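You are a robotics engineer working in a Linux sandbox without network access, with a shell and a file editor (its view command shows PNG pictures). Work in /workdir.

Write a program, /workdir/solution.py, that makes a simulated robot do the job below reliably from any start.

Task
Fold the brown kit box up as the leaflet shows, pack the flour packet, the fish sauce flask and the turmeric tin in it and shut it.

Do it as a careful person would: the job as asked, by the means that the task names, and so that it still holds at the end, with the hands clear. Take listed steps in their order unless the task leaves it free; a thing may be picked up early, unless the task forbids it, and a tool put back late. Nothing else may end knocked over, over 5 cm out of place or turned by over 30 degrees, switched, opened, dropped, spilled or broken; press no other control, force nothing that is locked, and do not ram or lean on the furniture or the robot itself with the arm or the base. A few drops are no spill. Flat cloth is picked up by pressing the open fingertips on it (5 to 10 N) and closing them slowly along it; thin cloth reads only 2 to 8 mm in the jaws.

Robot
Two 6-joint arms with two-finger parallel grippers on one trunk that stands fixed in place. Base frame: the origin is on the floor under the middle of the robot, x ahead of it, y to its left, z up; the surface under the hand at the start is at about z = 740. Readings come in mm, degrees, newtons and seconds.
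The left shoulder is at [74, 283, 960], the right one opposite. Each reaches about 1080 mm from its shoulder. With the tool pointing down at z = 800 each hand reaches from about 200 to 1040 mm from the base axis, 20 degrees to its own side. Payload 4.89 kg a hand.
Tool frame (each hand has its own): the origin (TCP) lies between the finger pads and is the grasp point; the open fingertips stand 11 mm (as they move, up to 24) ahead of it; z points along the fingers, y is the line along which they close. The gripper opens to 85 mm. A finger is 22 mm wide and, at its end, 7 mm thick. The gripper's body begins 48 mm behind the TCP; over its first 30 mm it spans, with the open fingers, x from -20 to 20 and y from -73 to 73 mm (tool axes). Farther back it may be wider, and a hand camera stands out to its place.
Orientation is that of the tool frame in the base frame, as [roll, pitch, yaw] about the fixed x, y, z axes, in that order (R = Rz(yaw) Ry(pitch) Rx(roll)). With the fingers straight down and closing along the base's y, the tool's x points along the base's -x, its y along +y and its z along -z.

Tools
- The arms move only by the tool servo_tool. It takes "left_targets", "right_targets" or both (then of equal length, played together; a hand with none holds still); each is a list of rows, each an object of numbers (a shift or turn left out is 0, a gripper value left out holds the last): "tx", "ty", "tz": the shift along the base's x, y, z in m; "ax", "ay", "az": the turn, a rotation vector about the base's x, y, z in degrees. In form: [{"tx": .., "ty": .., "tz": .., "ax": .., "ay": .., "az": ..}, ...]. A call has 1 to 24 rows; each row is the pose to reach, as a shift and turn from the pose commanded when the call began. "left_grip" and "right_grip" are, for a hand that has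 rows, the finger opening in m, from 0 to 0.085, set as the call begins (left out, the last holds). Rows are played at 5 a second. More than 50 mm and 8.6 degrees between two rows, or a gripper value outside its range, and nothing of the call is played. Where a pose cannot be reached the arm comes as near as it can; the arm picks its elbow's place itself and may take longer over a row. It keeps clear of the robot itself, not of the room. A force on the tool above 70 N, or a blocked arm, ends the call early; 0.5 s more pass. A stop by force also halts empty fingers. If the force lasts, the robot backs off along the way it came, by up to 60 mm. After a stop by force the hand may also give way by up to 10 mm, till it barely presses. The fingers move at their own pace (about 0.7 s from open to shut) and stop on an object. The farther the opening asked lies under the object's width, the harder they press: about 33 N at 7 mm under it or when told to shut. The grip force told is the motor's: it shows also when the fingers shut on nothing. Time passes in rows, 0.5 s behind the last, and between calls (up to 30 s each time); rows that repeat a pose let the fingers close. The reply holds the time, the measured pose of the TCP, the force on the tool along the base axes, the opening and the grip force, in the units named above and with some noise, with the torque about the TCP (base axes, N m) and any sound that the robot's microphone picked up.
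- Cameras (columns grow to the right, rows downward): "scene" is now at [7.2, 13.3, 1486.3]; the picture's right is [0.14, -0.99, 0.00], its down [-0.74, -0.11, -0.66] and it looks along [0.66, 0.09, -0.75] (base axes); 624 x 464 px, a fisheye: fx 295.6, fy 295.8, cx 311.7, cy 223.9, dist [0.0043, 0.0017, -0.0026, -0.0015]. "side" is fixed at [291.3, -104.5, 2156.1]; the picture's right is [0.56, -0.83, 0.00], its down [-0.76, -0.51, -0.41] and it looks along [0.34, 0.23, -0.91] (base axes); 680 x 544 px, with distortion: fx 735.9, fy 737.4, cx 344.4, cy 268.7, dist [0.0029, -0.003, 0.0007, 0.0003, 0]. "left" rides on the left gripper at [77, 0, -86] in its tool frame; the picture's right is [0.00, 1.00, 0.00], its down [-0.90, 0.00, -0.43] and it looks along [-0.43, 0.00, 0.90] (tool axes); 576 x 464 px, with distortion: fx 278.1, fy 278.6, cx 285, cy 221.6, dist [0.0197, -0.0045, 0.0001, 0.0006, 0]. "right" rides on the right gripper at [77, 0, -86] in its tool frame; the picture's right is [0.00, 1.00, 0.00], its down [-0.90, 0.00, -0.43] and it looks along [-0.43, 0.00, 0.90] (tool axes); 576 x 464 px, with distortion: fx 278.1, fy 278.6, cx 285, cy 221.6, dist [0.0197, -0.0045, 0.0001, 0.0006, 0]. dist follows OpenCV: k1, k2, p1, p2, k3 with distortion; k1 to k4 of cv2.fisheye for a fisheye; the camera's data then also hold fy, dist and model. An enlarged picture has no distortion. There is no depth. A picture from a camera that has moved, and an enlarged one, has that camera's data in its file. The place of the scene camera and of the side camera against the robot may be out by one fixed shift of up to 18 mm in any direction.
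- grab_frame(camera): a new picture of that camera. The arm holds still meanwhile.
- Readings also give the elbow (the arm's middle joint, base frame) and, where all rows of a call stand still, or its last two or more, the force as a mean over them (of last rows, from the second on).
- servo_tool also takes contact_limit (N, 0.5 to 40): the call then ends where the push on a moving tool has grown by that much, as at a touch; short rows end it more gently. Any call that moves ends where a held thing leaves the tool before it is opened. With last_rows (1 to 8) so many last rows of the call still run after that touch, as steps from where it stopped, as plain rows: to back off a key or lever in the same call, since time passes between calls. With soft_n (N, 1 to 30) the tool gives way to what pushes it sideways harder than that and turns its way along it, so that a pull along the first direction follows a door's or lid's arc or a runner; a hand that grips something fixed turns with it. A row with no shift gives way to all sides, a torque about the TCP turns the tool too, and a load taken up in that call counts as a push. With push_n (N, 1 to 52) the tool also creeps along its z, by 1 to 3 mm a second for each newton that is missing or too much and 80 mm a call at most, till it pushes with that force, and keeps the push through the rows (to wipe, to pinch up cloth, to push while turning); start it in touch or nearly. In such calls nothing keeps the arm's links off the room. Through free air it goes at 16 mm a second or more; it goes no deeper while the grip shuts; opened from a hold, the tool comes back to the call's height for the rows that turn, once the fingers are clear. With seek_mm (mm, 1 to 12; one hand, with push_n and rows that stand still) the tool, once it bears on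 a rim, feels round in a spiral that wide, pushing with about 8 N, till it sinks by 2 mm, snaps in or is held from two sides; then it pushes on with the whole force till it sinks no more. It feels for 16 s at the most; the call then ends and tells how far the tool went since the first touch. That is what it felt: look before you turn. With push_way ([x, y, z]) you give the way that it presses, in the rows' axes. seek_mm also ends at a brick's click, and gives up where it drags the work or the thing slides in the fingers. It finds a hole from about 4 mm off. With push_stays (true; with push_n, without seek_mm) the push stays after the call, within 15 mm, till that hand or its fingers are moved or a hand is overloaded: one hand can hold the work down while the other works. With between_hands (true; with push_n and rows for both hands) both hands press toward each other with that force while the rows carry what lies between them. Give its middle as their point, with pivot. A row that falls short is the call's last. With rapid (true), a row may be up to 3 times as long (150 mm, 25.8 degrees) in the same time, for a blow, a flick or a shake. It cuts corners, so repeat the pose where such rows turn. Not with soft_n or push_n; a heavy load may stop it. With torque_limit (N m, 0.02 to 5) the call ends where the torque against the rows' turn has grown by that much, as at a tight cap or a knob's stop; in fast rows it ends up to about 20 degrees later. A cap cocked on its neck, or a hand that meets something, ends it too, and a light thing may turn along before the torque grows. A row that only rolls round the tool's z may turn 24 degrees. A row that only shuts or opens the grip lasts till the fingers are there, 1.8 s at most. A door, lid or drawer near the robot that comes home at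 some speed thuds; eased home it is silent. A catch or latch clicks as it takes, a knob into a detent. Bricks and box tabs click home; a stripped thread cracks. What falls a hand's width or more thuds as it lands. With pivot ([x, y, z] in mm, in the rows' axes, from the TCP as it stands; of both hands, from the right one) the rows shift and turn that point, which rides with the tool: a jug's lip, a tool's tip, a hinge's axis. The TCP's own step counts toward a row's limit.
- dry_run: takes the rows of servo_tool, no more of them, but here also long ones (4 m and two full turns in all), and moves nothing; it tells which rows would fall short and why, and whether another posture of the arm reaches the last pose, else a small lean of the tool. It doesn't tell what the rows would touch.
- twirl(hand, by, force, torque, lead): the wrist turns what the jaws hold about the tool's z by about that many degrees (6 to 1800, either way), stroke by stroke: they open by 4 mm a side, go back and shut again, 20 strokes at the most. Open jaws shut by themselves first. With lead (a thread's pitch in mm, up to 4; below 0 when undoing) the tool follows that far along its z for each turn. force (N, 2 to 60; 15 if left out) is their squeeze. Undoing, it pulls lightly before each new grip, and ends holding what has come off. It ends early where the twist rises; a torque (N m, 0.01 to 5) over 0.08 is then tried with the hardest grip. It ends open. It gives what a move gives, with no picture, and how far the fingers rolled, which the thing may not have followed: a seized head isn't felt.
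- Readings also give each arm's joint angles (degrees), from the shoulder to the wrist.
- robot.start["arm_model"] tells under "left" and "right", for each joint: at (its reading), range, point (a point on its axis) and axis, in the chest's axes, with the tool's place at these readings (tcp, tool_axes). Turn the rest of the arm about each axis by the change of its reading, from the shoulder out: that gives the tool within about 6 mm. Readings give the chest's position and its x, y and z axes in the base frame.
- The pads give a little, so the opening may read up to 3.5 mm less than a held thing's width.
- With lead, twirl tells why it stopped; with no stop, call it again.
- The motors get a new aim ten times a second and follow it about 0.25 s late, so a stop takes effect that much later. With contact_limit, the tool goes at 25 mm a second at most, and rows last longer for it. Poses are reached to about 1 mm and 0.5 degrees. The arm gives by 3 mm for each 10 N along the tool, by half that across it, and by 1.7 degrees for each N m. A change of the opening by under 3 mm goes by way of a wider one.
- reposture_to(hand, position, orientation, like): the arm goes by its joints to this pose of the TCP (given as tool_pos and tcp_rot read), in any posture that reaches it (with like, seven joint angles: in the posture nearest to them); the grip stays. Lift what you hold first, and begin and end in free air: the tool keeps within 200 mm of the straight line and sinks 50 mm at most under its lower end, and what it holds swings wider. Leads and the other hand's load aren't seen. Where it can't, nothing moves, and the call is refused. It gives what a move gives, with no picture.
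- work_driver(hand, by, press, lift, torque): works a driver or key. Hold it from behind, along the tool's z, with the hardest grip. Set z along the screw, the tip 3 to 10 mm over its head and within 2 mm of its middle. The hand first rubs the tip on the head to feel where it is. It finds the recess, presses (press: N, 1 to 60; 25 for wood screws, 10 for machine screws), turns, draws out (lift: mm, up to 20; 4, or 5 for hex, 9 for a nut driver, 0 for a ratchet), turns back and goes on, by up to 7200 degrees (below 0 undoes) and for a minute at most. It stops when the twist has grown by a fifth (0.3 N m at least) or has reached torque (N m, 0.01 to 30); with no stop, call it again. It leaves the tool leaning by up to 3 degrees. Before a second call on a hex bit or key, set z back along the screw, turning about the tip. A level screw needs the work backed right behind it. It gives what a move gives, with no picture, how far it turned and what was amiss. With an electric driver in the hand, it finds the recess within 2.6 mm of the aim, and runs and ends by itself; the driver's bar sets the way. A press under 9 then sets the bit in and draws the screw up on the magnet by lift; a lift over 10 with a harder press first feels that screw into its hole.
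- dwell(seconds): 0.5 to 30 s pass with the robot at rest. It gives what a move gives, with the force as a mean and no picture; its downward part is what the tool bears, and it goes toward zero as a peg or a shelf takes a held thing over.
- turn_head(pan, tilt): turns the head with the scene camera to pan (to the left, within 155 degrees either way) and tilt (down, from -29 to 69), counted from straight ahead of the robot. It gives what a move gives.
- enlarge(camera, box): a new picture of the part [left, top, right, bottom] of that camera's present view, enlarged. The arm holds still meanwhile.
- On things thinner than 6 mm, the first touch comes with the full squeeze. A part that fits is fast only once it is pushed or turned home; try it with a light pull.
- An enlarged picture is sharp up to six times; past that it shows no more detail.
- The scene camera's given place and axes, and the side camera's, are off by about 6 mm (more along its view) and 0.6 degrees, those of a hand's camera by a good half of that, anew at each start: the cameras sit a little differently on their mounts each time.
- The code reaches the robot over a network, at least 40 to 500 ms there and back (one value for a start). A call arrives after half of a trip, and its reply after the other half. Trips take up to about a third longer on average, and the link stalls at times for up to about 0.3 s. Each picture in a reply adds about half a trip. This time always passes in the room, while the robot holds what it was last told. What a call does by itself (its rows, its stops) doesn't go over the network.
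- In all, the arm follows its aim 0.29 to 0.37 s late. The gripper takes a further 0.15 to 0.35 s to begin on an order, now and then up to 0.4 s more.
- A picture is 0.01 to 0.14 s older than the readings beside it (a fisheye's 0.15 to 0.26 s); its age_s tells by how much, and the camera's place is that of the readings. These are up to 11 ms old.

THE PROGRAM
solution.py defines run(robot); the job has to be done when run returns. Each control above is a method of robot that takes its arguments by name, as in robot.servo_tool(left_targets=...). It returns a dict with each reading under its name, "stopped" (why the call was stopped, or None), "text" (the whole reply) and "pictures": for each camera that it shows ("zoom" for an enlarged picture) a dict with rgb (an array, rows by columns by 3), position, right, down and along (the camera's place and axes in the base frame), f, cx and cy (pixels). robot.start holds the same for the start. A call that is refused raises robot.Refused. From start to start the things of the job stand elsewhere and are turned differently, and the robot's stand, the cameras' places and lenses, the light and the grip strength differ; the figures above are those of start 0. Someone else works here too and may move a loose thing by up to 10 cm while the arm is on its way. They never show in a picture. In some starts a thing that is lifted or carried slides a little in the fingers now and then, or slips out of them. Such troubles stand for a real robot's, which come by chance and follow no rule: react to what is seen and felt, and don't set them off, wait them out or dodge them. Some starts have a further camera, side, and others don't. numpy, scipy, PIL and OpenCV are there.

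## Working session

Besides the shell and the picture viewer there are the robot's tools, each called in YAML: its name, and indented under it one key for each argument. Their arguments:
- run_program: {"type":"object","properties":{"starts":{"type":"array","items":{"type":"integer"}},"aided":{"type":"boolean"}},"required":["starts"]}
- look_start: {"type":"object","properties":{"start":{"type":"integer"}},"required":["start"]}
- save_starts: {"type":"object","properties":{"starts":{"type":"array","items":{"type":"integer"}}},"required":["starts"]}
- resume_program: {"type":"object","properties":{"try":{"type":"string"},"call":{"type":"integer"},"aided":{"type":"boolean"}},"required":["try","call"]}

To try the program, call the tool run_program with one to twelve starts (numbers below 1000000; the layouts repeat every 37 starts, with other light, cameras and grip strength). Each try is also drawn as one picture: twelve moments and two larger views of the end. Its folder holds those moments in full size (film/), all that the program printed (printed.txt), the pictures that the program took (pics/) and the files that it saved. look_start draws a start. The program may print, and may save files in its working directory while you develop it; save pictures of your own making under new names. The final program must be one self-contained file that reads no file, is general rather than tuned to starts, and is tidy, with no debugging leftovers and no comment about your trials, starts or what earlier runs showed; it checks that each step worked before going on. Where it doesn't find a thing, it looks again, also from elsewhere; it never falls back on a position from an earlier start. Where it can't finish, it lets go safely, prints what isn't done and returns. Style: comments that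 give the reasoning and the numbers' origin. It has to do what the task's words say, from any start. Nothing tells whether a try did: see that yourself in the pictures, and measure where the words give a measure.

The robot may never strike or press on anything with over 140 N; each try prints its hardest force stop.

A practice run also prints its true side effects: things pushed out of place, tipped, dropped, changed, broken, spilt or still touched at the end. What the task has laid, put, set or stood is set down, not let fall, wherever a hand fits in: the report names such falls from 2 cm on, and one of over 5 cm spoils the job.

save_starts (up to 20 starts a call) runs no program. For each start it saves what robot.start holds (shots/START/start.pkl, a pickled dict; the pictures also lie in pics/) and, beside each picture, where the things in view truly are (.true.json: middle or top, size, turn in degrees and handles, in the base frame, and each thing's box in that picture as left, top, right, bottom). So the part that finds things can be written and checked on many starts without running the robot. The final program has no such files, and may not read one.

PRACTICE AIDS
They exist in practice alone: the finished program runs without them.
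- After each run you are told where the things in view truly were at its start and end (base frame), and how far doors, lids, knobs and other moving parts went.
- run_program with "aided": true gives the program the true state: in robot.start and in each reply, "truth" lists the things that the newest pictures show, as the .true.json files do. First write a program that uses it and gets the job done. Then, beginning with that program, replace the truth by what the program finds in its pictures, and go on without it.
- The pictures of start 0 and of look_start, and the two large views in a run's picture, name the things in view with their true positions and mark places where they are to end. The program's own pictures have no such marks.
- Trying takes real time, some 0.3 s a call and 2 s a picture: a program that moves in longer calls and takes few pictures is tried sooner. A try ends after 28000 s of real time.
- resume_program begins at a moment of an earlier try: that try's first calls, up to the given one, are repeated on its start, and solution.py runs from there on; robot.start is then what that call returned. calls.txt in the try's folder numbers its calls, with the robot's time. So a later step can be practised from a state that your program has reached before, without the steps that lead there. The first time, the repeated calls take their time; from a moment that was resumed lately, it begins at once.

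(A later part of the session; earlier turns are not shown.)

```bash
cd /workdir; cat exp/lib.py; cat exp/p.py; cat exp/t2.py; cat exp/t3.py; cat mk rep last
```

```text
import numpy as np, cv2, pickle, time
from scipy.spatial.transform import Rotation as Rot
A=np.array
LOG=open('log.txt','w')
REP=open('replies.txt','w')
def log(*a):
    print(*a,file=LOG,flush=True)
def unit(v): v=A(v,float); return v/np.linalg.norm(v)
def rot(axis,deg): return Rot.from_rotvec(unit(axis)*np.radians(deg)).as_matrix()
X,Y,Z=np.eye(3)
def frame(z,x):
    z=unit(z); x=A(x,float); x=unit(x-z*(x@z)); return np.column_stack([x,np.cross(z,x),z])
def tiplen(w): return 11+np.sqrt(57.5**2-(37-(85-w)/2)**2)-44
def project(p,P):
    d=A(P,float)-p['position']; z=d@p['along']; x=d@p['right']/z; y=d@p['down']/z
    if p.get('model')=='fisheye':
        r=np.hypot(x,y)+1e-9; t=np.arctan(r); k=p['dist']; g=t*(1+k[0]*t**2+k[1]*t**4+k[2]*t**6+k[3]*t**8)/r; x,y=x*g,y*g
    elif 'dist' in p:
        k1,k2,p1,p2,k3=p['dist']; r2=x*x+y*y; g=1+k1*r2+k2*r2*r2+k3*r2**3
        x,y=x*g+2*p1*x*y+p2*(r2+2*x*x),y*g+p1*(r2+2*y*y)+2*p2*x*y
    return np.stack([p['f']*x+p['cx'],p.get('fy',p['f'])*y+p['cy']],-1)
class Bot:
    """poses are (tip point, R) in the box frame; tip = TCP + z*self.tl[h]"""
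    def __init__(s,robot):
        s.r=robot; s.last=robot.start; s.cmd={}; s.w={}; s.shots=[]; s.T={}
        s.o=A([0,0,740.]); s.B=np.eye(3); s.cams=dict(robot.start.get('pictures',{}))
        for h in('left','right'): s.sync(h); s.w[h]=min(85,max(0,s.last[h+'_gripper_width']))
        s.note(robot.start)
    def note(s,r):
        for t in r.get('truth') or []: s.T[t['name'].replace('brown kit box','').strip() or 'box']=t
    def setbox(s,c=None,yaw=None):
        if c is None: c=s.T['box']['centre']; yaw=s.T['box']['yaw']
        s.o=A([c[0],c[1],740.]); s.B=rot(Z,yaw)
    def meas(s,h): return A(s.last[h+'_tool_pos'],float),Rot.from_euler('xyz',s.last[h+'_tcp_rot'],degrees=True).as_matrix()
    def sync(s,h): s.cmd[h]=s.meas(h)
    def tobox(s,h,pr):
        p,R=pr; return s.B.T@(p+R[:,2]*tiplen(s.w[h])-s.o),s.B.T@R
    def pose(s,h): return s.tobox(h,s.cmd[h])
    def tip(s,h): return s.tobox(h,s.meas(h))[0]
    def force(s,h): return s.B.T@A(s.last[h+'_force'])
    def go(s,left=None,right=None,step=25,turn=7,grip={},hold=0,tag=None,**kw):
        paths={h:p for h,p in(('left',left),('right',right)) if p is not None}
        for h in grip: s.w[h]=grip[h]
        seq={}
        for h,P in paths.items():
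            cur=s.cmd[h]; L=[cur]
            for q in P:
                p,R=q if len(q)==2 else (q,s.B.T@L[-1][1])
                R=s.B@R; L.append((s.o+s.B@A(p,float)-R[:,2]*tiplen(s.w[h]),R))
            seq[h]=L
        n=max(len(L) for L in seq.values())
        for L in seq.values(): L+= [L[-1]]*(n-len(L))
        rows={h:[] for h in seq}
        for i in range(n-1):
            rv={h:Rot.from_matrix(L[i+1][1]@L[i][1].T).as_rotvec() for h,L in seq.items()}
            k=max(1,*[int(np.ceil(max(np.linalg.norm(L[i+1][0]-L[i][0])/step,np.degrees(np.linalg.norm(rv[h]))/turn)-1e-6)) for h,L in seq.items()])
            for h,L in seq.items():
                tl=tiplen(s.w[h]); a=L[i][0]+L[i][1][:,2]*tl; b=L[i+1][0]+L[i+1][1][:,2]*tl
                for j in range(1,k+1):
                    R=Rot.from_rotvec(rv[h]*j/k).as_matrix()@L[i][1]; rows[h].append((a+(b-a)*j/k-R[:,2]*tl,R))
        for h in rows: rows[h]+=[(rows[h] or [s.cmd[h]])[-1]]*hold
        N=len(next(iter(rows.values())))
        for a in range(0,N,24):
            args=dict(kw)
            for h in rows:
                p0,R0=s.cmd[h]; out=[]
                for p,R in rows[h][a:a+24]:
                    t=(p-p0)/1000; v=Rot.from_matrix(R@R0.T).as_rotvec(degrees=True)
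                    out.append(dict(zip(('tx','ty','tz','ax','ay','az'),map(float,[*t,*v]))))
                args[h+'_targets']=out
                if h in grip and a==0: args[h+'_grip']=grip[h]/1000
            s.last=s.r.servo_tool(**args); s.ncall=getattr(s,'ncall',0)+1
            print(s.last['text'],'\n',file=REP,flush=True)
            extra=[l for l in s.last['text'].split('\n') if not l.startswith(('time','hardest','stops so','left_','right_','chest','head','left joints allow','right joints allow'))]
            extra=[l for l in extra if l!=s.last['stopped']]
            if extra or s.last['stopped']: log('   >>',(s.last['stopped'] or '').replace('the force on the tool changed by as much as was asked; the commanded pose now lies on the row\'s line, as far along as the tool got','touch'),extra or '')
            for h in rows: s.cmd[h]=rows[h][a:a+24][-1]
            for h in rows:
                if np.linalg.norm(s.force(h))<2 and 1.2<np.linalg.norm(s.meas(h)[0]-s.cmd[h][0])<9 and a+24>=N: s.sync(h)
            if s.last['stopped'] or 'push_n' in kw or 'soft_n' in kw:
                for h in rows: s.sync(h)
                if s.last['stopped']: break
        if 'left the tool' in (s.last['stopped'] or ''): return s.go(**{h:[s.tobox(h,rows[h][-1])] for h in rows},step=step,turn=turn,tag=tag,**kw)
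        if tag: s.show(tag,list(paths))
        for h in paths:
            if np.linalg.norm(s.tip(h)-s.pose(h)[0])>20: s.show('OFF'); s.snap(label='OFF',half=400); raise RuntimeError('off')
        return s.last['stopped']
    def show(s,tag,hs=('left','right')):
        log(tag,'t',s.last['time'],*[f"{h[0]} tip{s.tip(h).round(1)} err{(s.tip(h)-s.pose(h)[0]).round(1)} F{s.force(h).round(1)} w{s.last[h+'_gripper_width']}" for h in hs])
    def snap(s,cam='scene',at=(0,0,40),half=170,label='',names=None,keep=True):
        if type(s.r).__name__=='Sim' and cam not in('left','right'):
            P=s.o+s.B@A(at,float); r={'truth':s.r.truth()}; im=s.r.view(P,P+s.B@A({'scene':(0,-700,750),'side':(500,-500,500)}.get(cam,cam),float),half)
        elif cam in('left','right') : 
            r=s.r.grab_frame(camera=cam); im=r['pictures'][cam]['rgb']
        else:
            if not isinstance(cam,str): cam='scene'
            if cam not in s.cams: s.cams[cam]=s.r.grab_frame(camera=cam)['pictures'][cam]
            p=s.cams[cam]; P=s.o+s.B@A(at,float); c=project(p,P); hw=half*p['f']/np.linalg.norm(P-p['position'])
            r=s.r.enlarge(camera=cam,box=[int(c[0]-hw),int(c[1]-hw*.75),int(c[0]+hw),int(c[1]+hw*.75)]); im=r['pictures']['zoom']['rgb']
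        s.note(r); tr=r.get('truth') or []
        ang={t['name'][14:]:t['now'] for t in tr if 'now' in t}
        short=lambda n:''.join(w[0] if i<len(n.split())-1 else w[:4] for i,w in enumerate(n.split()))
        b=s.T.get('box')
        log('  snap',len(s.shots),label,{short(k):v for k,v in sorted(ang.items()) if abs(v)>0.6},'box',b and (b['centre'],b['yaw'],b['tilt']))
        if keep:
            im=cv2.resize(im,(520,390),interpolation=cv2.INTER_AREA); cv2.putText(im,f'{len(s.shots)} {label}',(5,20),0,0.6,(255,255,0),2); s.shots.append(im); s.sheet()
        return ang
    def mark(s,name):
        log('=====',name,'t',s.last['time'])
        if type(s.r).__name__=='Sim': s.r.save(name,(s.cmd,s.w,s.o,s.B))
    def back(s,name):
        s.cmd,s.w,s.o,s.B=s.r.load(name); s.last=s.r.start; s.note(s.last)
    def sheet(s):
        for k in range(0,len(s.shots),9):
            L=s.shots[k:k+9]; L=L+[0*L[0]]*(-len(L)%3)
            cv2.imwrite(f'sheet{k//9}.jpg',np.vstack([np.hstack(L[i:i+3]) for i in range(0,len(L),3)])[:,:,::-1])
np.set_printoptions(suppress=True)
DN=[0.,0.,-1.]; FTOP=145; BHOLD=5
def lean(R,u,deg):
    "lean the hand's body toward the level direction u"
    return rot(np.cross(Z,u),deg)@R
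CAMF=frame(-Z,-Y); CAMR=frame(-Z,X); CAML=frame(-Z,-X)
TIPV=A([(x,s*y,z) for x in(-11,11) for s in(1,-1) for y,z in((3,0),(7,-1.7))],float)
def against(P,n,R):
    "closed fingertip touching the point P from the direction opposite to n"
    n=unit(n); return (A(P,float)-n*(TIPV@(R.T@n)).max(),R)
def press(b,h,p,R,w,n,tag=None,via=True):
    P,_=against((p[0],p[1],3.),-Z,R)
    b.go(**{h:([(P+Z*50,R)] if via else [])+[(P+Z*5,R)]},grip={h:w},step=40)
    b.go(**{h:[P-Z*6]},contact_limit=3,step=2)
    b.go(**{h:[b.pose(h)]},push_n=n,push_way=DN,push_stays=True,hold=7,tag=tag)
def lift(b,h,dz):
    b.sync(h); b.go(**{h:[b.pose(h)[0]+Z*dz]},grip={h:b.w[h]+7},step=30); b.sync(h)
def drag(b,h,v,n=20):
    b.go(**{h:[b.pose(h)[0]+v]},push_n=n,push_way=DN,push_stays=True,step=6,hold=1,tag='drag')
def wallpt(H,u,a,r,s=0):
    "point on the outer face of a panel hinged at H, lying along u when flat, folded up by a; and the way to push"
    a=np.radians(a); e=u*np.cos(a)+Z*np.sin(a); n=Z*np.cos(a)-u*np.sin(a)
    return A(H,float)+e*r-n*1.5,n
def rebox(b,label='',**k):
    b.snap(label=label,**k); b.setbox()
def to_edge(b,dy):
    R=lean(CAMF,-Y,15)
    b.go(left=[((0,0,150),R)],step=45)
    press(b,'left',(0,10),R,60,15,'hold'); drag(b,'left',Y*dy,15)
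    lift(b,'left',30); rebox(b,'edge',keep=False)
def back_wall(b):
    RL=lean(CAMF,-Y,30); R0=lean(CAML,X,60); R1=rot(Z,32)@lean(CAML,X,52)
    b.go(left=[against((20,-115,12),-Z,lean(CAMF,-Y,15))],right=[((170,272,120),R0),(130,272,20)],grip={'right':0},step=40)
    b.go(left=[b.pose('left')[0]-Z*19],step=3); b.snap(label='seesaw',half=300,at=(0,80,30))
    b.go(right=[(110,272,14),(45,272,14)],step=15)
    b.go(left=[b.pose('left')[0]+Z*25],step=4); rebox(b,'rest',half=300,at=(0,80,30))
    press(b,'left',(20,-30),RL,60,30,'hold'); rebox(b,'held',keep=False)
    H=(50,56.5,1.5)
    P=lambda a,r,R:against(*wallpt(H,Y,a,r),R)
    mix=lambda t:Rot.from_rotvec(Rot.from_matrix(R1@R0.T).as_rotvec()*t).as_matrix()@R0
    b.go(right=[P(a,215,mix(np.clip((a-20)/60,0,1))) for a in range(10,101,10)],step=25,tag='up'); 
    b.go(right=[P(102,55,R1)],step=25,tag='slide'); 
    b.go(right=[P(a,55,R1) for a in range(105,141,5)],step=8,tag='top'); b.snap(label='top',half=220,at=(0,0,60),keep=False)
    b.r.dwell(seconds=BHOLD)
    b.go(right=[P(a,55,R1) for a in range(130,59,-10)]+[(190,130,70)],step=12); b.snap(label='rel',half=220,at=(0,0,60),keep=False)
def front_wall(b):
    RL=lean(CAMF,Y,8); R0=lean(CAMF,-Y,36); R1=lean(lean(CAMF,-Y,30),X,30)
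    lift(b,'left',30); b.go(right=[(270,0,130),((170,-165,80),R0),(50,-160,20)],step=45); rebox(b,keep=False)
    press(b,'left',(-15,24),RL,60,34,'hold')
    H=(50,-56.5,1.5); P=lambda a,r=56:against(*wallpt(H,-Y,a,r),mix(R0,R1,(a-50)/50))
    b.go(right=[P(-22,100),P(-25,66)]+[P(a,np.interp(a,[0,60],[62,56])) for a in range(-10,121,10)],step=12,tag='a120')
    b.go(right=[P(a) for a in range(125,FTOP+1,5)],step=6,tag='top'); b.r.dwell(seconds=22); b.snap(label='top',half=220,at=(0,0,60))
    b.go(right=[P(a) for a in range(FTOP-5,59,-10)]+[(120,-140,70)],step=12)
    lift(b,'left',110); b.go(right=[(250,-120,100)],step=40); rebox(b,label='rel',half=220,at=(0,0,60),keep=False)
def mix(R0,R1,t): return Rot.from_rotvec(Rot.from_matrix(R1@R0.T).as_rotvec()*np.clip(t,0,1)).as_matrix()@R0
SG={'left':-1,'right':1}; OTHER={'left':'right','right':'left'}
def outw(h): return frame(-Z,X*SG[h])
def inw(h): return frame(-Z,-X*SG[h])
def pinch_front(b,h):
    s=SG[h]; R=lean(outw(h),X*s,25); P=A([40*s,-58,44]); up=-R[:,2]
    b.go(**{h:[(P+up*80-Y*8,R)]},grip={h:75},step=40); b.go(**{h:[P-Y*8+up*10]},step=25)
    b.go(**{h:[P]},grip={h:0},hold=5)
    b.go(**{h:[b.pose(h)]},push_n=12,push_way=DN,push_stays=True,hold=5,tag='pinch'); rebox(b,'pinched',half=220,at=(0,0,60),keep=False)
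def unpinch(b,h):
    b.sync(h); b.go(**{h:[b.pose(h)[0]+Z*2]},grip={h:24},hold=5); b.go(**{h:[b.pose(h)[0]-Y*8]},grip={h:50},step=4,hold=2); p,R=b.pose(h)
    b.go(**{h:[p-R[:,2]*70,(260*SG[h],-80,130)]},step=40)
def ear(b,h,f,end=168):
    "f=-1 front, +1 back"
    s=SG[h]; H=A([90*s,56.5*f,0]); R0=rot(Z,6*s*f)@lean(inw(h),X*s,60); R1=rot(Z,-25*s*f)@lean(inw(h),X*s,50)
    def P(a):
        r=np.interp(a,[-45,0,30,100],[56,42,40,30])
        t=np.radians(a); e=X*s*np.cos(t)-Y*f*np.sin(t); n=-X*s*np.sin(t)-Y*f*np.cos(t); R=mix(R0,R1,(a-40)/110)
        p,_=against(H+e*r-n*1.5,n,R); p[2]=6.5-(TIPV@R[2]).min(); return p,R
    p,R=P(-45)
    b.go(**{h:[(p+X*s*110+Z*50,R)]},grip={h:0},step=40); b.go(**{h:[p+X*s*50+Z*8,p]},step=25)
    b.go(**{h:[P(a) for a in list(range(-30,end-5,15))+[end]]},step=10,hold=1,tag='swept'); b.snap(label='swept',half=200,at=(40*s,0,40),keep=False)
    b.go(**{h:[P(a) for a in range(end-15,55,-15)]+[P(60)[0]+X*s*70+Z*25]},step=14); b.snap(label='rel',half=200,at=(40*s,0,40),keep=False)
def ears(b,h):
    ear(b,h,1); ear(b,h,-1)
HB=A([0,56.5,1.5])
def about(C,T,pr,d=0*Z): return C+T@(pr[0]-C)+d,T@pr[1]
RW=lean(CAMF,-Y,14)
def chain(h,a,r=136,y=-10):
    s=SG[h]; return against(*wallpt((93.5*s,y,1.5),X*s,a,r),mix(lean(CAMF,X*s,38),RW,(a-50)/45))
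def side_up(b,h,tilt=0):
    s=SG[h]; o=OTHER[h]; R0=lean(CAMF,X*s,38); H=A([93.5*s,-10,1.5])
    P=lambda a,r=136:chain(h,a,r)
    b.sync(o); p0=b.pose(o)
    b.go(**{h:[((290*s,-10,100),R0),(275*s,-10,12)],o:[about(A([-90*s,-56,0]),rot(Y,-7*s)@rot(X,tilt),p0,Z*(22 if tilt else 6))]},step=30); b.snap(label='lifted',half=280,at=(60*s,0,40))
    b.go(**{h:[(228*s,-10,12)]},step=15)
    b.go(**{h:[P(15)],o:[(p0[0]+Z*3,p0[1])]},step=8)
    b.go(**{o:[b.pose(o)]},push_n=12,push_way=DN,push_stays=True,hold=5,tag='down'); rebox(b,keep=False)
    b.go(**{h:[P(a) for a in range(20,91,10)]},step=20,hold=1,tag='a90')
def squeeze(b,h,w,keep=False):
    s=SG[h]; b.go(**{h:[(A([(95.5-max(w,10)/2)*s,4,40]),RW)]},grip={h:w},hold=2,tag=f'w{w}'); b.snap(label=f'w{w}',half=180,at=(40*s,0,60),keep=keep)
def roll(b,h):
    s=SG[h]; R=RW; w=76
    B=lambda x,z:(A([(x+w/2)*s,4,z]),R)   # inner finger's pad corner
    arc=lambda cx,cz,r,a,dx=0,dz=0:B(cx+r*np.cos(np.radians(a))+dx,cz+r*np.sin(np.radians(a))+dz)
    b.go(**{h:[B(108,134)]},grip={h:w},hold=3)
    b.go(**{h:[arc(90,77,58,a,8*np.sin(np.radians(a))+1,-2*np.cos(np.radians(a))) for a in range(100,161,10)]},step=12,tag='r160')
    b.go(**{h:[B(36,80),B(40,38)]},step=10,tag='down'); b.snap(label='down',half=180,at=(40*s,0,60),keep=False)
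    C=lambda x,z:(A([x*s,4,z]),R)
    for w,p,q in((46,C(78,27),C(85,23)),(24,C(85,20),C(90.5,19))):
        b.go(**{h:[p,p,p,p,q]},grip={h:w},step=6,tag=f'w{w}'); b.snap(label=f'w{w}',half=180,at=(40*s,0,60),keep=w==24)
    for w in(14,10,0):
        b.go(**{h:[C(90.5,19)]},grip={h:w},hold=4,tag=f'w{w}'); b.snap(label=f'w{w}',half=180,at=(40*s,0,60),keep=w==0)
def pinch_ear(b,h):
    s=SG[h]; P,R=about(HB,rot(X,-20),(A([91*s,24,38]),lean(CAMF,-Y,22))); up=-R[:,2]
    b.go(**{h:[(P+up*70,R)]},grip={h:44},step=40); b.go(**{h:[P+up*3]},step=25)
    b.go(**{h:[P]},grip={h:0},hold=5,tag='ear'); b.snap(label='ear pinched',half=220,at=(0,0,60))
    b.go(**{h:[b.pose(h)]},push_n=8,push_way=DN,push_stays=True,hold=5,tag='down')
    for i in range(8):
        b.go(**{h:[about(HB,rot(X,5),b.pose(h))]},push_n=8,push_way=DN,push_stays=True,hold=2,tag='upright')
        M=b.B.T@A(b.last[h+'_moment'])+np.cross(b.tip(h)-b.pose(h)[1][:,2]*tiplen(0)-HB,b.force(h))/1000
        ang=b.snap(label=f'M {M.round(2)}',keep=False)
        if M[0]<-.4: break
    b.go(**{h:[about(HB,rot(X,-np.clip(4+5*(-M[0]-.15),5,9)),b.pose(h))]},push_n=12,push_way=DN,push_stays=True,hold=4,tag='eased')
def release(b,h,w=40):
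    b.sync(h); b.go(**{h:[b.pose(h)]},grip={h:w},hold=4); p,R=b.pose(h); b.go(**{h:[p-R[:,2]*80,(230*SG[h],-60,150)]},step=30)
def run(robot):
    b=Bot(robot)
    if type(robot).__name__=='Sim': b.back('side')
    else:
        b.setbox(); to_edge(b,-70); back_wall(b); b.mark('back'); front_wall(b); b.mark('front')
        pinch_front(b,'left'); ears(b,'right'); unpinch(b,'left'); rebox(b,keep=False); b.mark('earsR')
        pinch_front(b,'right'); ears(b,'left'); b.mark('ears'); side_up(b,'left',8); b.mark('side')
    b.go(left=[chain('left',a) for a in range(80,29,-10)],step=25)
    unpinch(b,'right'); rebox(b,keep=False); b.mark('unp'); pinch_ear(b,'right'); rebox(b,keep=False); b.mark('prop')
    b.go(left=[chain('left',a,y=8) for a in range(30,91,10)],step=20,hold=1,tag='a90'); b.snap(label='side',half=200,at=(-40,0,60))
    roll(b,'left')
    b.go(left=[b.pose('left')],push_n=15,push_way=DN,push_stays=True,hold=8,tag='pressed'); b.snap(label='pressed',half=180,at=(-40,0,60),keep=False)
    b.go(left=[b.pose('left')],grip={'left':30},hold=5); b.snap(label='open',half=180,at=(-40,0,60))
def run(robot):
    b=Bot(robot); b.setbox([627,70],-88); b.w['right']=0; h='left'; s=-1
    def S(l,k=False): b.snap(label=l,half=150,at=(-60,0,50),keep=k)
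    S('start'); b.show('start')
    def push(n,l):
        b.go(left=[b.pose(h)],push_n=n,push_way=DN,hold=14,tag=l); log('grasp',b.last['left_grasp_force']); S(l,True)
        b.go(left=[b.pose(h)[0]+Z*(n*.25)],tag='eased'); b.sync(h)
    b.go(left=[((-90.5,4,21),RW)],grip={h:11},hold=2); b.go(left=[b.pose(h)],grip={h:0},hold=5); push(50,'low50')
    b.go(left=[b.pose(h)],grip={h:13},hold=5); S('loose'); b.sync(h)
    b.go(left=[((-90.5,4,50),RW)],hold=2); b.go(left=[b.pose(h)],grip={h:0},hold=5); push(50,'high50')
    b.go(left=[b.pose(h)],grip={h:30},hold=5); S('open',True)
#!/bin/sh
cat /workdir/exp/lib.py "$@" > /workdir/solution.py && python3 /workdir/tools/mock.py 2>&1 | tail -5
#!/bin/sh
cat /workdir/exp/lib.py "$@" > /tmp/rep_sol.py && python3 /workdir/tools/replica.py ${START:-0} /tmp/rep_sol.py 2>&1 | tail -5; cat /tmp/rep/log.txt
#!/bin/sh
d=$(ls -d /workdir/runs/* | tail -1); rm -f /workdir/L; ln -s $d /workdir/L; echo $d; cat $d/log.txt
```

```bash
cd /workdir; cat tools/replica.py; cat tools/kin.py; cat tools/mock.py; ls runs/020 runs/021 runs/021/*; ls start0/pics shots/0 shots/0/pics
```

```text
"""My own rough MuJoCo stand-in, from my measurements, to design motions offline. usage: replica.py [start] [script] ; env RES=name resumes a saved state"""
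import sys,os,pickle,json,glob,runpy,numpy as np,mujoco as mj,cv2,time
from scipy.spatial.transform import Rotation as Rot
from scipy.spatial import ConvexHull
sys.path.insert(0,'/workdir/tools')
from kin import Kin
A=np.array
MU=float(os.environ.get('MU',0.4))
def cr(a,b): return A([a[1]*b[2]-a[2]*b[1],a[2]*b[0]-a[0]*b[2],a[0]*b[1]-a[1]*b[0]])
def mir(P,sx=1,sy=1): return [(x*sx,y*sy) for x,y in P]
def rect(x0,x1,y0,y1): return [(x0,y0),(x1,y0),(x1,y1),(x0,y1)]
EAR=[(90.5,59.7),(138.5,59.7),(142.8,64.5),(142.8,111.8),(118.2,126.1),(90.5,127.7)]
WING=[(82.5,132.7),(93.5,134.1),(103.4,137.8),(113.9,144.1),(123.8,152.4),(136.6,166.4),(146.4,180),(146.4,211),(82.5,234)]
TUCK=[(77.3,240.5),(77.3,287),(74,296),(67,303.5),(57,307)]
PAN={'':(None,None,None,[rect(-91.5,91.5,-55,55)],0)}
PAN['front wall']=('',(0,-56.5),(-1,0),[rect(-90,90,-129.8,-57)],186)
PAN['back wall']=('',(0,56.5),(1,0),[rect(-90,90,57,129.8)],186)
PAN['lid']=('back wall',(0,130),(1,0),[rect(-82.5,82.5,130.5,240)],164)
PAN['tuck']=('lid',(0,240),(1,0),[TUCK+mir(TUCK,-1)],155)
for n,sx in(('left',-1),('right',1)):
    ax=(0,-sx)
    PAN[n+' front ear']=('front wall',(90*sx,0),ax,[mir(EAR,sx,-1)],68)
    PAN[n+' back ear']=('back wall',(90*sx,0),ax,[mir(EAR,sx)],68)
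    PAN[n+' outer wall']=('',(93.5*sx,0),ax,[mir(rect(94,166.7,-58,58),sx)],116)
    PAN[n+' wall top']=(n+' outer wall',(166.7*sx,0),ax,[mir(rect(167.2,172.8,-54.3,54.3),sx)],109)
    PAN[n+' inner wall']=(n+' wall top',(173.2*sx,0),ax,[mir([(173.7,-54),(244.3,-51),(244.3,51),(173.7,54)],sx)],108)
    PAN[n+' lid wing']=('lid',(82*sx,0),ax,[mir(WING,sx)],101)
def link(w):
    s=(37-(85-w)/2)/57.5; a=np.arcsin(37/57.5)-np.arcsin(s); dz=57.5*np.sqrt(1-s*s)-44
    kn=A([30.6+31.5*np.cos(a)+4.1*np.sin(a),54.9+31.5*np.sin(a)-4.1*np.cos(a)-138.4])
    return dz,kn
def f(v): return ' '.join('%.6g'%x for x in np.ravel(v))
def build(T):
    assets=[];n=[0]
    def mesh(V,**k):
        n[0]+=1; assets.append(f'<mesh name="m{n[0]}" vertex="{f(A(V)/1000)}"/>')
        return f'<geom type="mesh" mesh="m{n[0]}" '+' '.join(f'{a}="{b}"' for a,b in k.items())+'/>'
    def pan(name):
        par,piv,ax,polys,L=PAN[name]
        if par is None:
            b=T['brown kit box']; s=f'<body name="box" pos="{b["centre"][0]/1e3} {b["centre"][1]/1e3} .7415" euler="0 0 {b["yaw"]}"><freejoint/>'
        else: s=f'<body name="{name}"><joint name="{name}" pos="{piv[0]/1e3} {piv[1]/1e3} 0" axis="{ax[0]} {ax[1]} 0" damping="{L*1.5e-5}" armature="2e-5"/>'
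        for P in polys: s+=mesh([(x,y,z) for x,y in P for z in(-1.5,1.5)],density=160,rgba='.75 .57 .33 1',friction=MU,contype=1,conaffinity=7)
        return s+''.join(pan(c) for c in PAN if PAN[c][0]==name)+'</body>'
    W=pan('')
    for nm,m,col in(('flour packet',.05,'.9 .8 .1 1'),('fish sauce flask',.04,'.5 .1 .1 1'),('turmeric tin',.03,'.9 .4 .1 1')):
        t=T[nm]; sx,sy,sz=A(t['size'])/2
        P=rect(-sx,sx,-sy,sy) if 'tin' not in nm else [(sx*np.cos(a),sx*np.sin(a)) for a in np.arange(16)*np.pi/8]
        W+=f'<body name="{nm}" pos="{t["centre"][0]/1e3} {t["centre"][1]/1e3} {.74+sz/1e3}" euler="0 0 {t["yaw"]}"><freejoint/>'+mesh([(x,y,z) for x,y in P for z in(-sz,sz)],mass=m,rgba=col,friction=.5,contype=1,conaffinity=7)+'</body>'
    eq='';act=''
    for h,ct in(('left',2),('right',4)):
        k=dict(contype=ct,conaffinity=0,friction=.4,mass=1e-4,rgba='.25 .25 .25 1')
        kk=' '.join(f'{a}="{b}"' for a,b in k.items())
        circ=lambda r,z:[(r*np.cos(a),r*np.sin(a),z) for a in np.arange(12)*np.pi/6]
        box=lambda x0,x1,y,z0,z1:[(a,b,c) for a in(x0,x1) for b in(-y,y) for c in(z0,z1)]
        W+=f'<body name="{h}_m" mocap="true"/><body name="{h}" gravcomp="1"><freejoint name="{h}"/><inertial pos="0 0 0" mass="2" diaginertia=".02 .02 .02"/><site name="{h}"/>'
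        W+=mesh(box(-15,15,18,-64,-65)+box(-22,22,40,-78,-90)+circ(38,-104)+circ(42,-142),name=h+'_base',**k)+mesh(circ(40,-142)+circ(42,-290),name=h+'_wrist',**k)
        Rc=A([[0,-.9,-.43],[1,0,0],[0,-.43,.9]])
        W+=mesh([A([77,0,-86])+Rc@A(p) for p in box(-21,21,12,-30,0)],name=h+'_cam',**k)+mesh([(77,y,-110) for y in(-7,7)]+[(85,y,-112) for y in(-7,7)]+[(35,y,z) for y in(-7,7) for z in(-128,-138)],name=h+'_bracket',**k)+mesh(box(-62,-38,21,-108,-146),name=h+'_bbox',**k)
        for s in(1,-1):
            W+=f'<geom name="{h}_spring{s}" type="box" size=".0195 .005 .029" {kk}/><geom name="{h}_coupler{s}" type="box" size=".0115 .0065 .029" {kk}/><geom name="{h}_driver{s}" type="box" size=".006 .0065 .02" {kk}/>'
            W+=f'<body name="{h}{s}" gravcomp="1"><joint name="{h}{s}" type="slide" axis="0 {s} 0" damping="60" armature=".3"/><joint name="{h}z{s}" type="slide" axis="0 0 1" stiffness="100000" damping="400" armature=".5"/>'
            W+=mesh([(x,s*y,z) for x in(-11,11) for y in(0,3) for z in(11,-26)],name=f'{h}_pad{s}',**dict(k,friction=.9,rgba='.7 .7 .7 1'))
            W+=mesh([(x,s*y,z+11) for x in(-11,11) for y,z in((1,-1.7),(7,-1.7),(10,-15),(11,-34),(1,-34))],name=f'{h}_back{s}',**k)
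            W+=mesh([(x,s*y,z+11) for x in(-13.5,13.5) for y,z in((2,-38),(11,-32),(30,-46),(31,-55),(2,-50))],name=f'{h}_foll{s}',**k)+'</body>'
            act+=f'<position name="{h}{s}" joint="{h}{s}" kp="9000" forcerange="-33 33"/>'
        W+='</body>'
        eq+=f'<weld body1="{h}_m" body2="{h}" solref="-2500 -100" solimp=".5 .5 .001" torquescale="1.6"/><joint joint1="{h}1" joint2="{h}-1"/>'
    return f'''<mujoco><option timestep=".0025" tolerance="1e-6" iterations="30" integrator="implicitfast" cone="elliptic" impratio="60"><flag multiccd="enable"/></option><default><geom solref=".005 1" solimp=".95 .99 .0005"/></default><asset>{"".join(assets)}</asset>
<worldbody><geom name="table" type="box" size=".4 .9 .015" pos=".949 0 .725" friction=".35" rgba=".25 .4 .55 1" contype="1" conaffinity="7"/>{W}</worldbody><equality>{eq}</equality><actuator>{act}</actuator></mujoco>'''
class Refused(Exception): pass
class Sim:
    Refused=Refused; replica=True
    def __init__(s,n=0):
        s.start=pickle.load(open(f'/workdir/shots/{n}/start.pkl','rb')); T={}
        for g in glob.glob(f'/workdir/shots/{n}/pics/*.true.json'):
            for t in json.load(open(g))['things']: T[t['name']]=t
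        if 'BOX' in os.environ: x,y,a=eval(os.environ['BOX']); T['brown kit box'].update(centre=[x,y,741],yaw=a)
        s.T=T; s.m=m=mj.MjModel.from_xml_string(build(T)); s.d=d=mj.MjData(m)
        s.K={h:Kin(s.start['arm_model'][h]) for h in('left','right')}
        s.names=[k for k in PAN if k]; s.ja=A([m.joint(k).qposadr[0] for k in s.names]); s.jid=A([m.joint(k).id for k in s.names]); s.M0=A([PAN[k][4] for k in s.names])*.2/186
        S=s.S=dict(hi=np.zeros(len(s.names)),lo=np.zeros(len(s.names)),q={h:s.K[h].at.copy() for h in s.K},cmd={},aim={},w={},wt={},stay={},latch={},n=0)
        for h in s.K:
            S['cmd'][h]=S['aim'][h]=(A(s.start[h+'_tool_pos']),Rot.from_euler('xyz',s.start[h+'_tcp_rot'],degrees=True)); S['w'][h]=S['wt'][h]=85.
            a=m.joint(h).qposadr[0]; d.qpos[a:a+3]=S['cmd'][h][0]/1e3; d.qpos[a+3:a+7]=S['cmd'][h][1].as_quat(scalar_first=True)
            for k in(1,-1): d.joint(f'{h}{k}').qpos=.0425
        s.hand={h:[g for g in range(m.ngeom) if m.geom(g).name.startswith(h+'_')] for h in s.K}; s.gh={g:h for h in s.K for g in s.hand[h]}
        s.bb=d.body('box'); s.inner=[(k,sx,d.body(k+' inner wall')) for k,sx in(('left',-1),('right',1))]
        s.seen={}; s.snd=[]; s.faces={}; s.warn=set(); s.peak=0
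        s.tick(5); s.start.update(s.reply()); s.start['truth']=s.truth()
    def save(s,name,extra=None):
        st=np.zeros(mj.mj_stateSize(s.m,mj.mjtState.mjSTATE_INTEGRATION)); mj.mj_getState(s.m,s.d,st,mj.mjtState.mjSTATE_INTEGRATION); pickle.dump((st,s.S,extra),open(f'/tmp/st_{name}.pkl','wb'))
    def load(s,name):
        st,s.S,extra=pickle.load(open(f'/tmp/st_{name}.pkl','rb')); mj.mj_setState(s.m,s.d,st,mj.mjtState.mjSTATE_INTEGRATION); s.tick(1); s.start.update(s.reply()); s.start['truth']=s.truth(); return extra
    def force(s,h):
        F=np.zeros(3);M=np.zeros(3); o=np.zeros(6); d=s.d; p=d.body(h).xpos
        for i in range(d.ncon):
            c=d.contact[i]
            for g,og,sg in((c.geom2,c.geom1,1),(c.geom1,c.geom2,-1)):
                if s.gh.get(g)==h:
                    mj.mj_contactForce(s.m,d,i,o); v=sg*(c.frame.reshape(3,3).T@o[:3]); F+=v; M+=cr(c.pos-p,v)
                    k=(s.m.geom(g).name.rstrip('-1').replace('left_','L').replace('right_','R'),s.m.body(s.m.geom_bodyid[og]).name)
                    if o[0]>.05: s.seen[k]=max(s.seen.get(k,0),o[0])
        s.peak=max(s.peak,np.linalg.norm(F))
        return F,M
    def tick(s,n=1):
        m,d,S=s.m,s.d,s.S
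        for _ in range(n):  # 20 ms
            th=np.degrees(d.qpos[s.ja]); S['hi']=np.maximum(S['hi'],th); S['lo']=np.minimum(S['lo'],th)
            S.setdefault('cr',np.zeros(len(th))); S['cr']+=np.maximum(0,.085*th-S['cr'])*.02/8*(th>S['hi']-10)
            rest=.53*(np.maximum(0,S['hi']-3)+np.minimum(0,S['lo']+12))+S['cr']; span=np.maximum(np.maximum(S['hi']-rest,rest-S['lo']*0-rest),8); span=np.maximum(span,np.abs(th-rest))
            m.jnt_stiffness[s.jid]=s.M0*(1+.2*np.exp(-((S['hi']-18)/20)**2))/np.radians(span); m.qpos_spring[s.ja]=np.radians(rest)
            for i,h in enumerate(s.K):
                if h in S['stay']:
                    way,N=S['stay'][h]; p,R=S['aim'][h]; e=N+s.force(h)[0]@way; p=p+way*np.clip(e*1.5,-25,25)*.02; S['aim'][h]=(p,R); S['cmd'][h]=(p,R)
                S['w'][h]+=np.clip(S['wt'][h]-S['w'][h],-2.4,2.4); w=np.clip(d.joint(h+'1').qpos[0]*2e3,0,85); dz,kn=link(w)
                for k in(1,-1):
                    d.actuator(f'{h}{k}').ctrl=S['w'][h]/2e3; m.qpos_spring[m.joint(f'{h}z{k}').qposadr[0]]=dz/1e3
                    for nm,a,b in(('spring',A([13.2,-77.5]),A([w/2+7.6,dz-33.5])),('coupler',kn,A([w/2+25.6,dz-40])),('driver',A([30.6,-83.5]),kn)):
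                        g=m.geom(f'{h}_{nm}{k}'); c=(a+b)/2e3; g.pos=[0,k*c[0],c[1]]; t=-np.arctan2(k*(b-a)[0],(b-a)[1]); g.quat=[np.cos(t/2),np.sin(t/2),0,0]; m.geom_sameframe[g.id]=0
            for j in range(4):
                for i,h in enumerate(s.K):
                    p,R=S['aim'][h]; q=R.as_quat(scalar_first=True)
                    if d.time==0: d.mocap_pos[i]=p/1e3; d.mocap_quat[i]=q
                    if q@d.mocap_quat[i]<0: q=-q
                    d.mocap_pos[i]+=(p/1e3-d.mocap_pos[i])*.08; q=d.mocap_quat[i]+(q-d.mocap_quat[i])*.08; d.mocap_quat[i]=q/np.linalg.norm(q)
                f0=s.bb; s.lf={}
                for k,sx,b in s.inner:
                    if S['hi'][s.names.index(k+' inner wall')]<30: continue
                    R0=f0.xmat.reshape(3,3); tip=b.xpos+b.xmat.reshape(3,3)@A([.2445*sx,0,0]); e=(R0.T@(tip-f0.xpos))*1e3-[87*sx,0,1.9]
                    if k not in S['latch'] and abs(e[0])<1.5 and abs(e[2])<2: S['latch'][k]=1; s.snd.append('sound: click')
                    if k in S['latch']:
                        F=-R0@np.clip(e*[1,0,1],-8,8)*.35; d.xfrc_applied[b.id]=np.r_[F,cr(tip-b.xipos,F)]; s.lf[k]=np.r_[-F,cr(tip-f0.xipos,-F)]
                    else: d.xfrc_applied[b.id]=0
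                d.xfrc_applied[f0.id]=sum(s.lf.values()) if s.lf else 0
                mj.mj_step(m,d,2)
    lf={}
    def truth(s):
        d=s.d; out=[]
        for nm,bn in(('brown kit box','box'),('flour packet',)*2,('fish sauce flask',)*2,('turmeric tin',)*2):
            b=d.body(bn); R=b.xmat.reshape(3,3); out.append(dict(name=nm,centre=(b.xpos*1e3).round(1).tolist(),yaw=round(float(np.degrees(np.arctan2(R[1,0],R[0,0]))),1),tilt=round(float(np.degrees(np.arccos(min(1,R[2,2])))),1),size=s.T[nm]['size']))
        return out+[dict(name='brown kit box '+k,now=round(float(np.degrees(d.qpos[a])),1)) for k,a in zip(s.names,s.ja)]
    def reply(s,stopped=None):
        r=dict(time=round(s.d.time,1),stopped=stopped)
        for h in s.K:
            b=s.d.body(h); F,M=s.force(h); w=s.d.joint(h+'1').qpos[0]*2e3
            r.update({h+'_tool_pos':(b.xpos*1e3).tolist(),h+'_tcp_rot':Rot.from_matrix(b.xmat.reshape(3,3)).as_euler('xyz',degrees=True).tolist(),h+'_force':F.tolist(),h+'_moment':M.tolist(),h+'_gripper_width':round(w,1),h+'_grasp_force':abs(s.d.actuator(h+'1').force[0]),h+'_joint angles':np.insert(s.S['q'][h],2,0).tolist()})
        r['text']='\n'.join(['time']+s.snd+sorted(s.warn)+(['  ~ '+' '.join(f'{a}/{b.replace(" ","_")}:{v:.0f}' for (a,b),v in s.seen.items() if v>.3 and not('pad' in a and v<30))] if any(v>.3 and not('pad' in a and v<30) for (a,b),v in s.seen.items()) else [])); s.snd=[]; s.seen={}; s.warn=set()
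        return r
    def arms(s):
        segs={}
        for h in s.K:
            t,R,P,Ax=s.K[h].fk(s.S['q'][h]); z=R[:,2]
            segs[h]=[(P[2]-Ax[2]*0,P[3],42),(P[3],P[4],42),(P[4]-Ax[4]*0,P[5],42),(P[5]-z*20,t-z*100,44),(t-z*80-R[:,1]*50,t-z*80+R[:,1]*50,22),(t-z*60,t+z*10,14),(t+R@A([80,0,-98]),t+R@A([50,0,-125]),24),(t+R@A([-45,0,-127]),t+R@A([-40,0,-127]),26)]
        return segs
    def check(s):
        g=s.arms(); u=np.linspace(0,1,9)[:,None]; pts={h:(np.vstack([a+(b-a)*u for a,b,r in g[h]]),np.repeat([r for a,b,r in g[h]],9)) for h in g}
        D=np.linalg.norm(pts['left'][0][:,None]-pts['right'][0],axis=2)-pts['left'][1][:,None]-pts['right'][1]; i,j=np.unravel_index(D.argmin(),D.shape)
        if D.min()<float(os.environ.get('GAP',20)): s.warn={w for w in s.warn if not w.startswith('ARMS') or float(w.split()[1])<D.min()}; 
        if D.min()<float(os.environ.get('GAP',20)) and not any(w.startswith('ARMS') for w in s.warn): s.warn.add(f'ARMS {D.min():.0f} parts {i//9} {j//9}')
        for h in g:
            P,r=pts[h][0][:36],pts[h][1][:36]; c=(np.hypot(np.maximum(P[:,0]-float(os.environ.get('SLAB',180)),0),np.maximum(P[:,2]-797,0))-r).min()
            if c<15: s.warn={w for w in s.warn if not w.startswith('SLAB')}|{f'SLAB {h} {c:.0f}'}
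            if ((pts[h][0][:27,2]-pts[h][1][:27]<760)&(pts[h][0][:27,0]+pts[h][1][:27]>540)).any(): s.warn.add('ARM LOW '+h)
    def servo_tool(s,**k):
        S=s.S; S['n']+=1; hs=[h for h in s.K if k.get(h+'_targets')]; c0={}; F0={}; creep={}; way={}
        s.tick(5)
        for h in hs:
            S['stay'].pop(h,None); c0[h]=S['cmd'][h]; F0[h]=s.force(h)[0]; creep[h]=0
            if h+'_grip' in k: S['wt'][h]=k[h+'_grip']*1e3
            assert len(k[h+'_targets'])<=24
        stop=None; N=len(k[hs[0]+'_targets']); prev={h:(np.zeros(3),Rot.identity()) for h in hs}
        for i in range(N+2):
            cur={}
            for h in hs:
                r=k[h+'_targets'][min(i,N-1)]; cur[h]=t,v=A([r.get(a,0) for a in('tx','ty','tz')])*1e3,Rot.from_rotvec([r.get(a,0) for a in('ax','ay','az')],degrees=True)
                assert np.linalg.norm(t-prev[h][0])<=50.01 and np.degrees((v*prev[h][1].inv()).magnitude())<=8.61
                if 'pivot' in k: raise NotImplementedError
                q,e=s.K[h].ik(c0[h][0]+t,(v*c0[h][1]).as_matrix(),S['q'][h]); g=s.K[h].rng
                if e>1 or (q<g[:,0]+3).any() or (q>g[:,1]-3).any() or np.abs(q-S['q'][h]).max()>25: s.warn={w for w in s.warn if not w.startswith('IK '+h)}|{f'IK {h} {q.round()} {e:.0f}'}
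                S['q'][h]=q
            s.check()
            n=10 if 'contact_limit' not in k else max(10,int(max(np.linalg.norm(cur[h][0]-prev[h][0]) for h in hs)/.5))
            for j in range(1,n+1):
                for h in hs:
                    t=prev[h][0]+(cur[h][0]-prev[h][0])*j/n; R=Rot.from_rotvec((cur[h][1]*prev[h][1].inv()).as_rotvec()*j/n)*prev[h][1]*c0[h][1]
                    F=s.force(h)[0] if j%2==0 or 'push_n' in k or 'contact_limit' in k else F0[h]
                    if 'push_n' in k:
                        way[h]=A(k['push_way']) if 'push_way' in k else R.as_matrix()[:,2]; e=k['push_n']+F@way[h]
                        creep[h]=creep[h]+way[h]*(np.clip(e*1.5,-25,25) if abs(F@way[h])>.3 else 16)*.02
                    S['aim'][h]=S['cmd'][h]=(c0[h][0]+t+creep[h],R)
                    if np.linalg.norm(F)>70: stop='force stop'
                    if 'contact_limit' in k and np.linalg.norm(F-F0[h])>k['contact_limit'] and np.linalg.norm(cur[h][0])>0: stop='touch'
                if stop: break
                s.tick()
            if stop:
                for h in hs: b=s.d.body(h); S['aim'][h]=S['cmd'][h]=(b.xpos*1e3,S['cmd'][h][1])
                break
            prev=cur
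        s.tick(5)
        if k.get('push_stays'):
            for h in hs: S['stay'][h]=(way[h],k['push_n'])
        return s.reply(stop)
    def dwell(s,seconds): 
        s.tick(25); th=np.degrees(s.d.qpos[s.ja]); s.S['cr']+=np.maximum(0,.085*th-s.S['cr'])*(1-np.exp(-seconds/8))*(th>s.S['hi']-10); s.tick(25); return s.reply()
    def turn_head(s,pan,tilt): return s.reply()
    def render(s,c,W,H):
        m,d=s.m,s.d; zb=np.zeros((H,W),'f4'); im=np.full((H,W,3),(170,165,150),'u1'); B=A([c['right'],c['down'],c['along']]); L=A([.3,.5,.8])
        for g in range(0,m.ngeom):
            if g not in s.faces:
                V=m.mesh_vert[m.mesh_vertadr[m.geom_dataid[g]]:][:m.mesh_vertnum[m.geom_dataid[g]]] if m.geom_type[g]==7 else A([(a,b,e) for a in(-1,1) for b in(-1,1) for e in(-1,1)])*m.geom_size[g]
                hull=ConvexHull(V); E=np.unique(hull.equations.round(3),axis=0); s.faces[g]=(A(V,float),[(e[:3],np.where(np.abs(V@e[:3]+e[3]-(V@e[:3]+e[3]).max())<2e-4)[0]) for e in E])
            V,Fc=s.faces[g]; R=d.geom_xmat[g].reshape(3,3); Q=((V@R.T+d.geom_xpos[g])*1e3-c['position'])@B.T
            if g==0:
                u,v=np.meshgrid((np.arange(W)-c['cx'])/c['f'],(np.arange(H)-c['cy'])/c['f']); D=np.stack([u,v,0*u+1],-1)@B; t=(740-c['position'][2])/D[...,2]; ok=(t>0)&(c['position'][0]+t*D[...,0]>549); zb[ok]=1/t[ok]; im[ok]=(64,100,140); continue
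            if Q[:,2].min()<5: continue
            uv=Q[:,:2]/Q[:,2:]*c['f']+[c['cx'],c['cy']]
            for nrm,ix in Fc:
                nw=R@nrm; nc=B@nw; dd=nc@Q[ix[0]]
                if dd>=0 or len(ix)<3: continue
                P=cv2.convexHull((uv[ix]*16).astype('i4')); x0,y0=np.clip(uv[ix].min(0).astype(int)-1,0,[W,H]); x1,y1=np.clip(uv[ix].max(0).astype(int)+2,0,[W,H])
                if x1<=x0 or y1<=y0: continue
                k=np.zeros((y1-y0,x1-x0),'u1'); P=P-[x0*16,y0*16]; cv2.fillConvexPoly(k,P.astype('i4'),2,8,4); cv2.polylines(k,[P.astype('i4')],True,1,1,8,4)
                iz=(nc[0]*(np.arange(x0,x1)[None]-c['cx'])/c['f']+nc[1]*(np.arange(y0,y1)[:,None]-c['cy'])/c['f']+nc[2])/dd; iz=np.minimum(iz,1/Q[ix,2].min())
                ok=(k>0)&(iz>zb[y0:y1,x0:x1]); zb[y0:y1,x0:x1][ok]=iz[ok]; im[y0:y1,x0:x1][ok]=(m.geom_rgba[g,:3]*255*(.7+.3*nw@L))[None]*(k[ok][:,None]/2)
        return im
    def view(s,at,frm,half=170):
        al=(at-frm)/np.linalg.norm(at-frm); rt=np.cross(al,[0,0,1]); rt/=np.linalg.norm(rt)
        return s.render(dict(position=frm,right=rt,down=np.cross(al,rt),along=al,f=260*np.linalg.norm(at-frm)/half,cx=260,cy=195),520,390)
    def grab_frame(s,camera):
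        c=dict(s.start['pictures'][camera])
        if camera in s.K:
            b=s.d.body(camera); R=b.xmat.reshape(3,3); c.update(position=b.xpos*1e3+R@[77,0,-86],right=R@[0,1,0],down=R@[-.9029,0,-.43],along=R@[-.43,0,.9029]); c['dist']=np.zeros(5); c['rgb']=s.render(c,576,464)
        return dict(s.reply(),pictures={camera:c},truth=s.truth())
    def enlarge(s,camera,box):
        c=dict(s.start['pictures'][camera]); z=624/(box[2]-box[0]); c.update(f=c['f']*z,cx=(c['cx']-box[0])*z,cy=(c['cy']-box[1])*z); c['rgb']=s.render(c,624,464)
        return dict(s.reply(),pictures={'zoom':c},truth=s.truth())
if __name__=='__main__':
    os.makedirs('/tmp/rep',exist_ok=True); os.chdir('/tmp/rep'); [os.remove(x) for x in glob.glob('sheet*')]
    t=time.time(); r=Sim(int(sys.argv[1]) if len(sys.argv)>1 else 0)
    try: runpy.run_path(sys.argv[2] if len(sys.argv)>2 else '/workdir/solution.py')['run'](r)
    finally: print('replica',r.S['n'],'calls',round(r.d.time),'s; real',round(time.time()-t),'peak',round(r.peak))
import numpy as np
from scipy.spatial.transform import Rotation as Rot
class Kin:
    def __init__(s,m,chest=(0,0,960)):
        k=[0,1,3,4,5,6]; s.at=np.array(m['at'])[k]; s.rng=np.array(m['range'])[k]; s.P=np.array(m['point'])[k]+chest
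        s.a=np.array(m['axis'])[k]; s.a/=np.linalg.norm(s.a,axis=1)[:,None]; s.t=np.array(m['tcp'])+chest; s.R=Rot.from_matrix(np.array(m['tool_axes']).T).as_matrix()
    def fk(s,q):
        R=np.eye(3); t=np.zeros(3); P=[];Ax=[]; s.T=[]
        for i in range(6):
            P.append(R@s.P[i]+t); Ax.append(R@s.a[i])
            a=s.a[i]; th=np.radians(q[i]-s.at[i]); K=np.array([[0,-a[2],a[1]],[a[2],0,-a[0]],[-a[1],a[0],0]])
            Ri=np.eye(3)+np.sin(th)*K+(1-np.cos(th))*K@K
            t=t+R@(s.P[i]-Ri@s.P[i]); R=R@Ri; s.T.append((R,t))
        return R@s.t+t,R@s.R,np.array(P),np.array(Ax)
    def ik(s,p,R,q,n=30):
        q=np.array(q,float)
        for _ in range(n):
            t,Rc,P,Ax=s.fk(q); e=np.r_[p-t,300*Rot.from_matrix(R@Rc.T).as_rotvec()]
            if np.linalg.norm(e)<0.02: break
            J=np.vstack([np.cross(Ax,t-P).T,300*Ax.T]); d=np.degrees(np.linalg.solve(J.T@J+4*np.eye(6),J.T@e)); q+=d*min(1,15/np.abs(d).max())
        return q,np.linalg.norm(e)
"""Kinematic stand-in for the robot: only catches Python errors and row-limit violations."""
import sys,os,pickle,json,glob,runpy,numpy as np
from scipy.spatial.transform import Rotation as Rot
sys.path.insert(0,'/workdir/tools')
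from kin import Kin
class Refused(Exception): pass
class M:
    Refused=Refused
    def __init__(s,n=0):
        s.start=pickle.load(open(f'/workdir/shots/{n}/start.pkl','rb'))
        T={}
        for f in glob.glob(f'/workdir/shots/{n}/pics/*.true.json'):
            for t in json.load(open(f))['things']: T[t['name']]=t
        s.start['truth']=list(T.values()); s.st=dict(s.start); s.n=0; s.rows=0
        s.K={h:Kin(s.start['arm_model'][h]) for h in('left','right')}; s.q={h:s.K[h].at.copy() for h in s.K}
    def servo_tool(s,**k):
        s.st=dict(s.st); s.n+=1
        for h in('left','right'):
            R=k.get(h+'_targets')
            if not R: continue
            assert len(R)<=24
            pt=np.zeros(3); pr=Rot.identity()
            for r in R:
                t=np.array([r.get(a,0) for a in('tx','ty','tz')])*1000; v=Rot.from_rotvec([r.get(a,0) for a in('ax','ay','az')],degrees=True)
                assert np.linalg.norm(t-pt)<=50.01 and np.degrees((v*pr.inv()).magnitude())<=8.61,(h,t-pt,np.degrees((v*pr.inv()).magnitude()))
                pt,pr=t,v
                q,e=s.K[h].ik(s.st[h+'_tool_pos']+t,(v*Rot.from_euler('xyz',s.st[h+'_tcp_rot'],degrees=True)).as_matrix(),s.q[h]); g=s.K[h].rng
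                if e>1 or (q<g[:,0]).any() or (q>g[:,1]).any() or np.abs(q-s.q[h]).max()>25: print('IK call',s.n,h,q.round(),round(e))
                s.q[h]=q
            s.st[h+'_tool_pos']=list(s.st[h+'_tool_pos']+t); s.st[h+'_tcp_rot']=list((v*Rot.from_euler('xyz',s.st[h+'_tcp_rot'],degrees=True)).as_euler('xyz',degrees=True))
            if h+'_grip' in k: s.st[h+'_gripper_width']=k[h+'_grip']*1000
            n=len(R)
        s.st['time']+=n*.2+.6
        s.st['text']=''; return s.st
    def dwell(s,seconds): return s.st
    def turn_head(s,pan,tilt): return s.st
    def dry_run(s,**k): return s.st
    def grab_frame(s,camera): return dict(s.st,pictures={camera:s.start['pictures'][camera]})
    def enlarge(s,camera,box): return dict(s.st,pictures={'zoom':s.start['pictures'][camera]})
os.makedirs('/tmp/mock',exist_ok=True); os.chdir('/tmp/mock')
m=M(int(sys.argv[1]) if len(sys.argv)>1 else 0); runpy.run_path('/workdir/solution.py')['run'](m); print('mock ok',m.n,'calls',round(m.st['time']),'s')
shots/0:
pics
start.pkl

shots/0/pics:
000_left.json
000_left.png
000_left.true.json
000_right.json
000_right.png
000_right.true.json
000_scene.json
000_scene.png
000_scene.true.json
000_side.json
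000_side.png
000_side.true.json

start0/pics:
000_left.json
000_left.png
000_right.json
000_right.png
000_scene.json
000_scene.png
000_side.json
000_side.pngls: cannot access 'runs/020': No such file or directory
ls: cannot access 'runs/021': No such file or directory
ls: cannot access 'runs/021/*': No such file or directory
```

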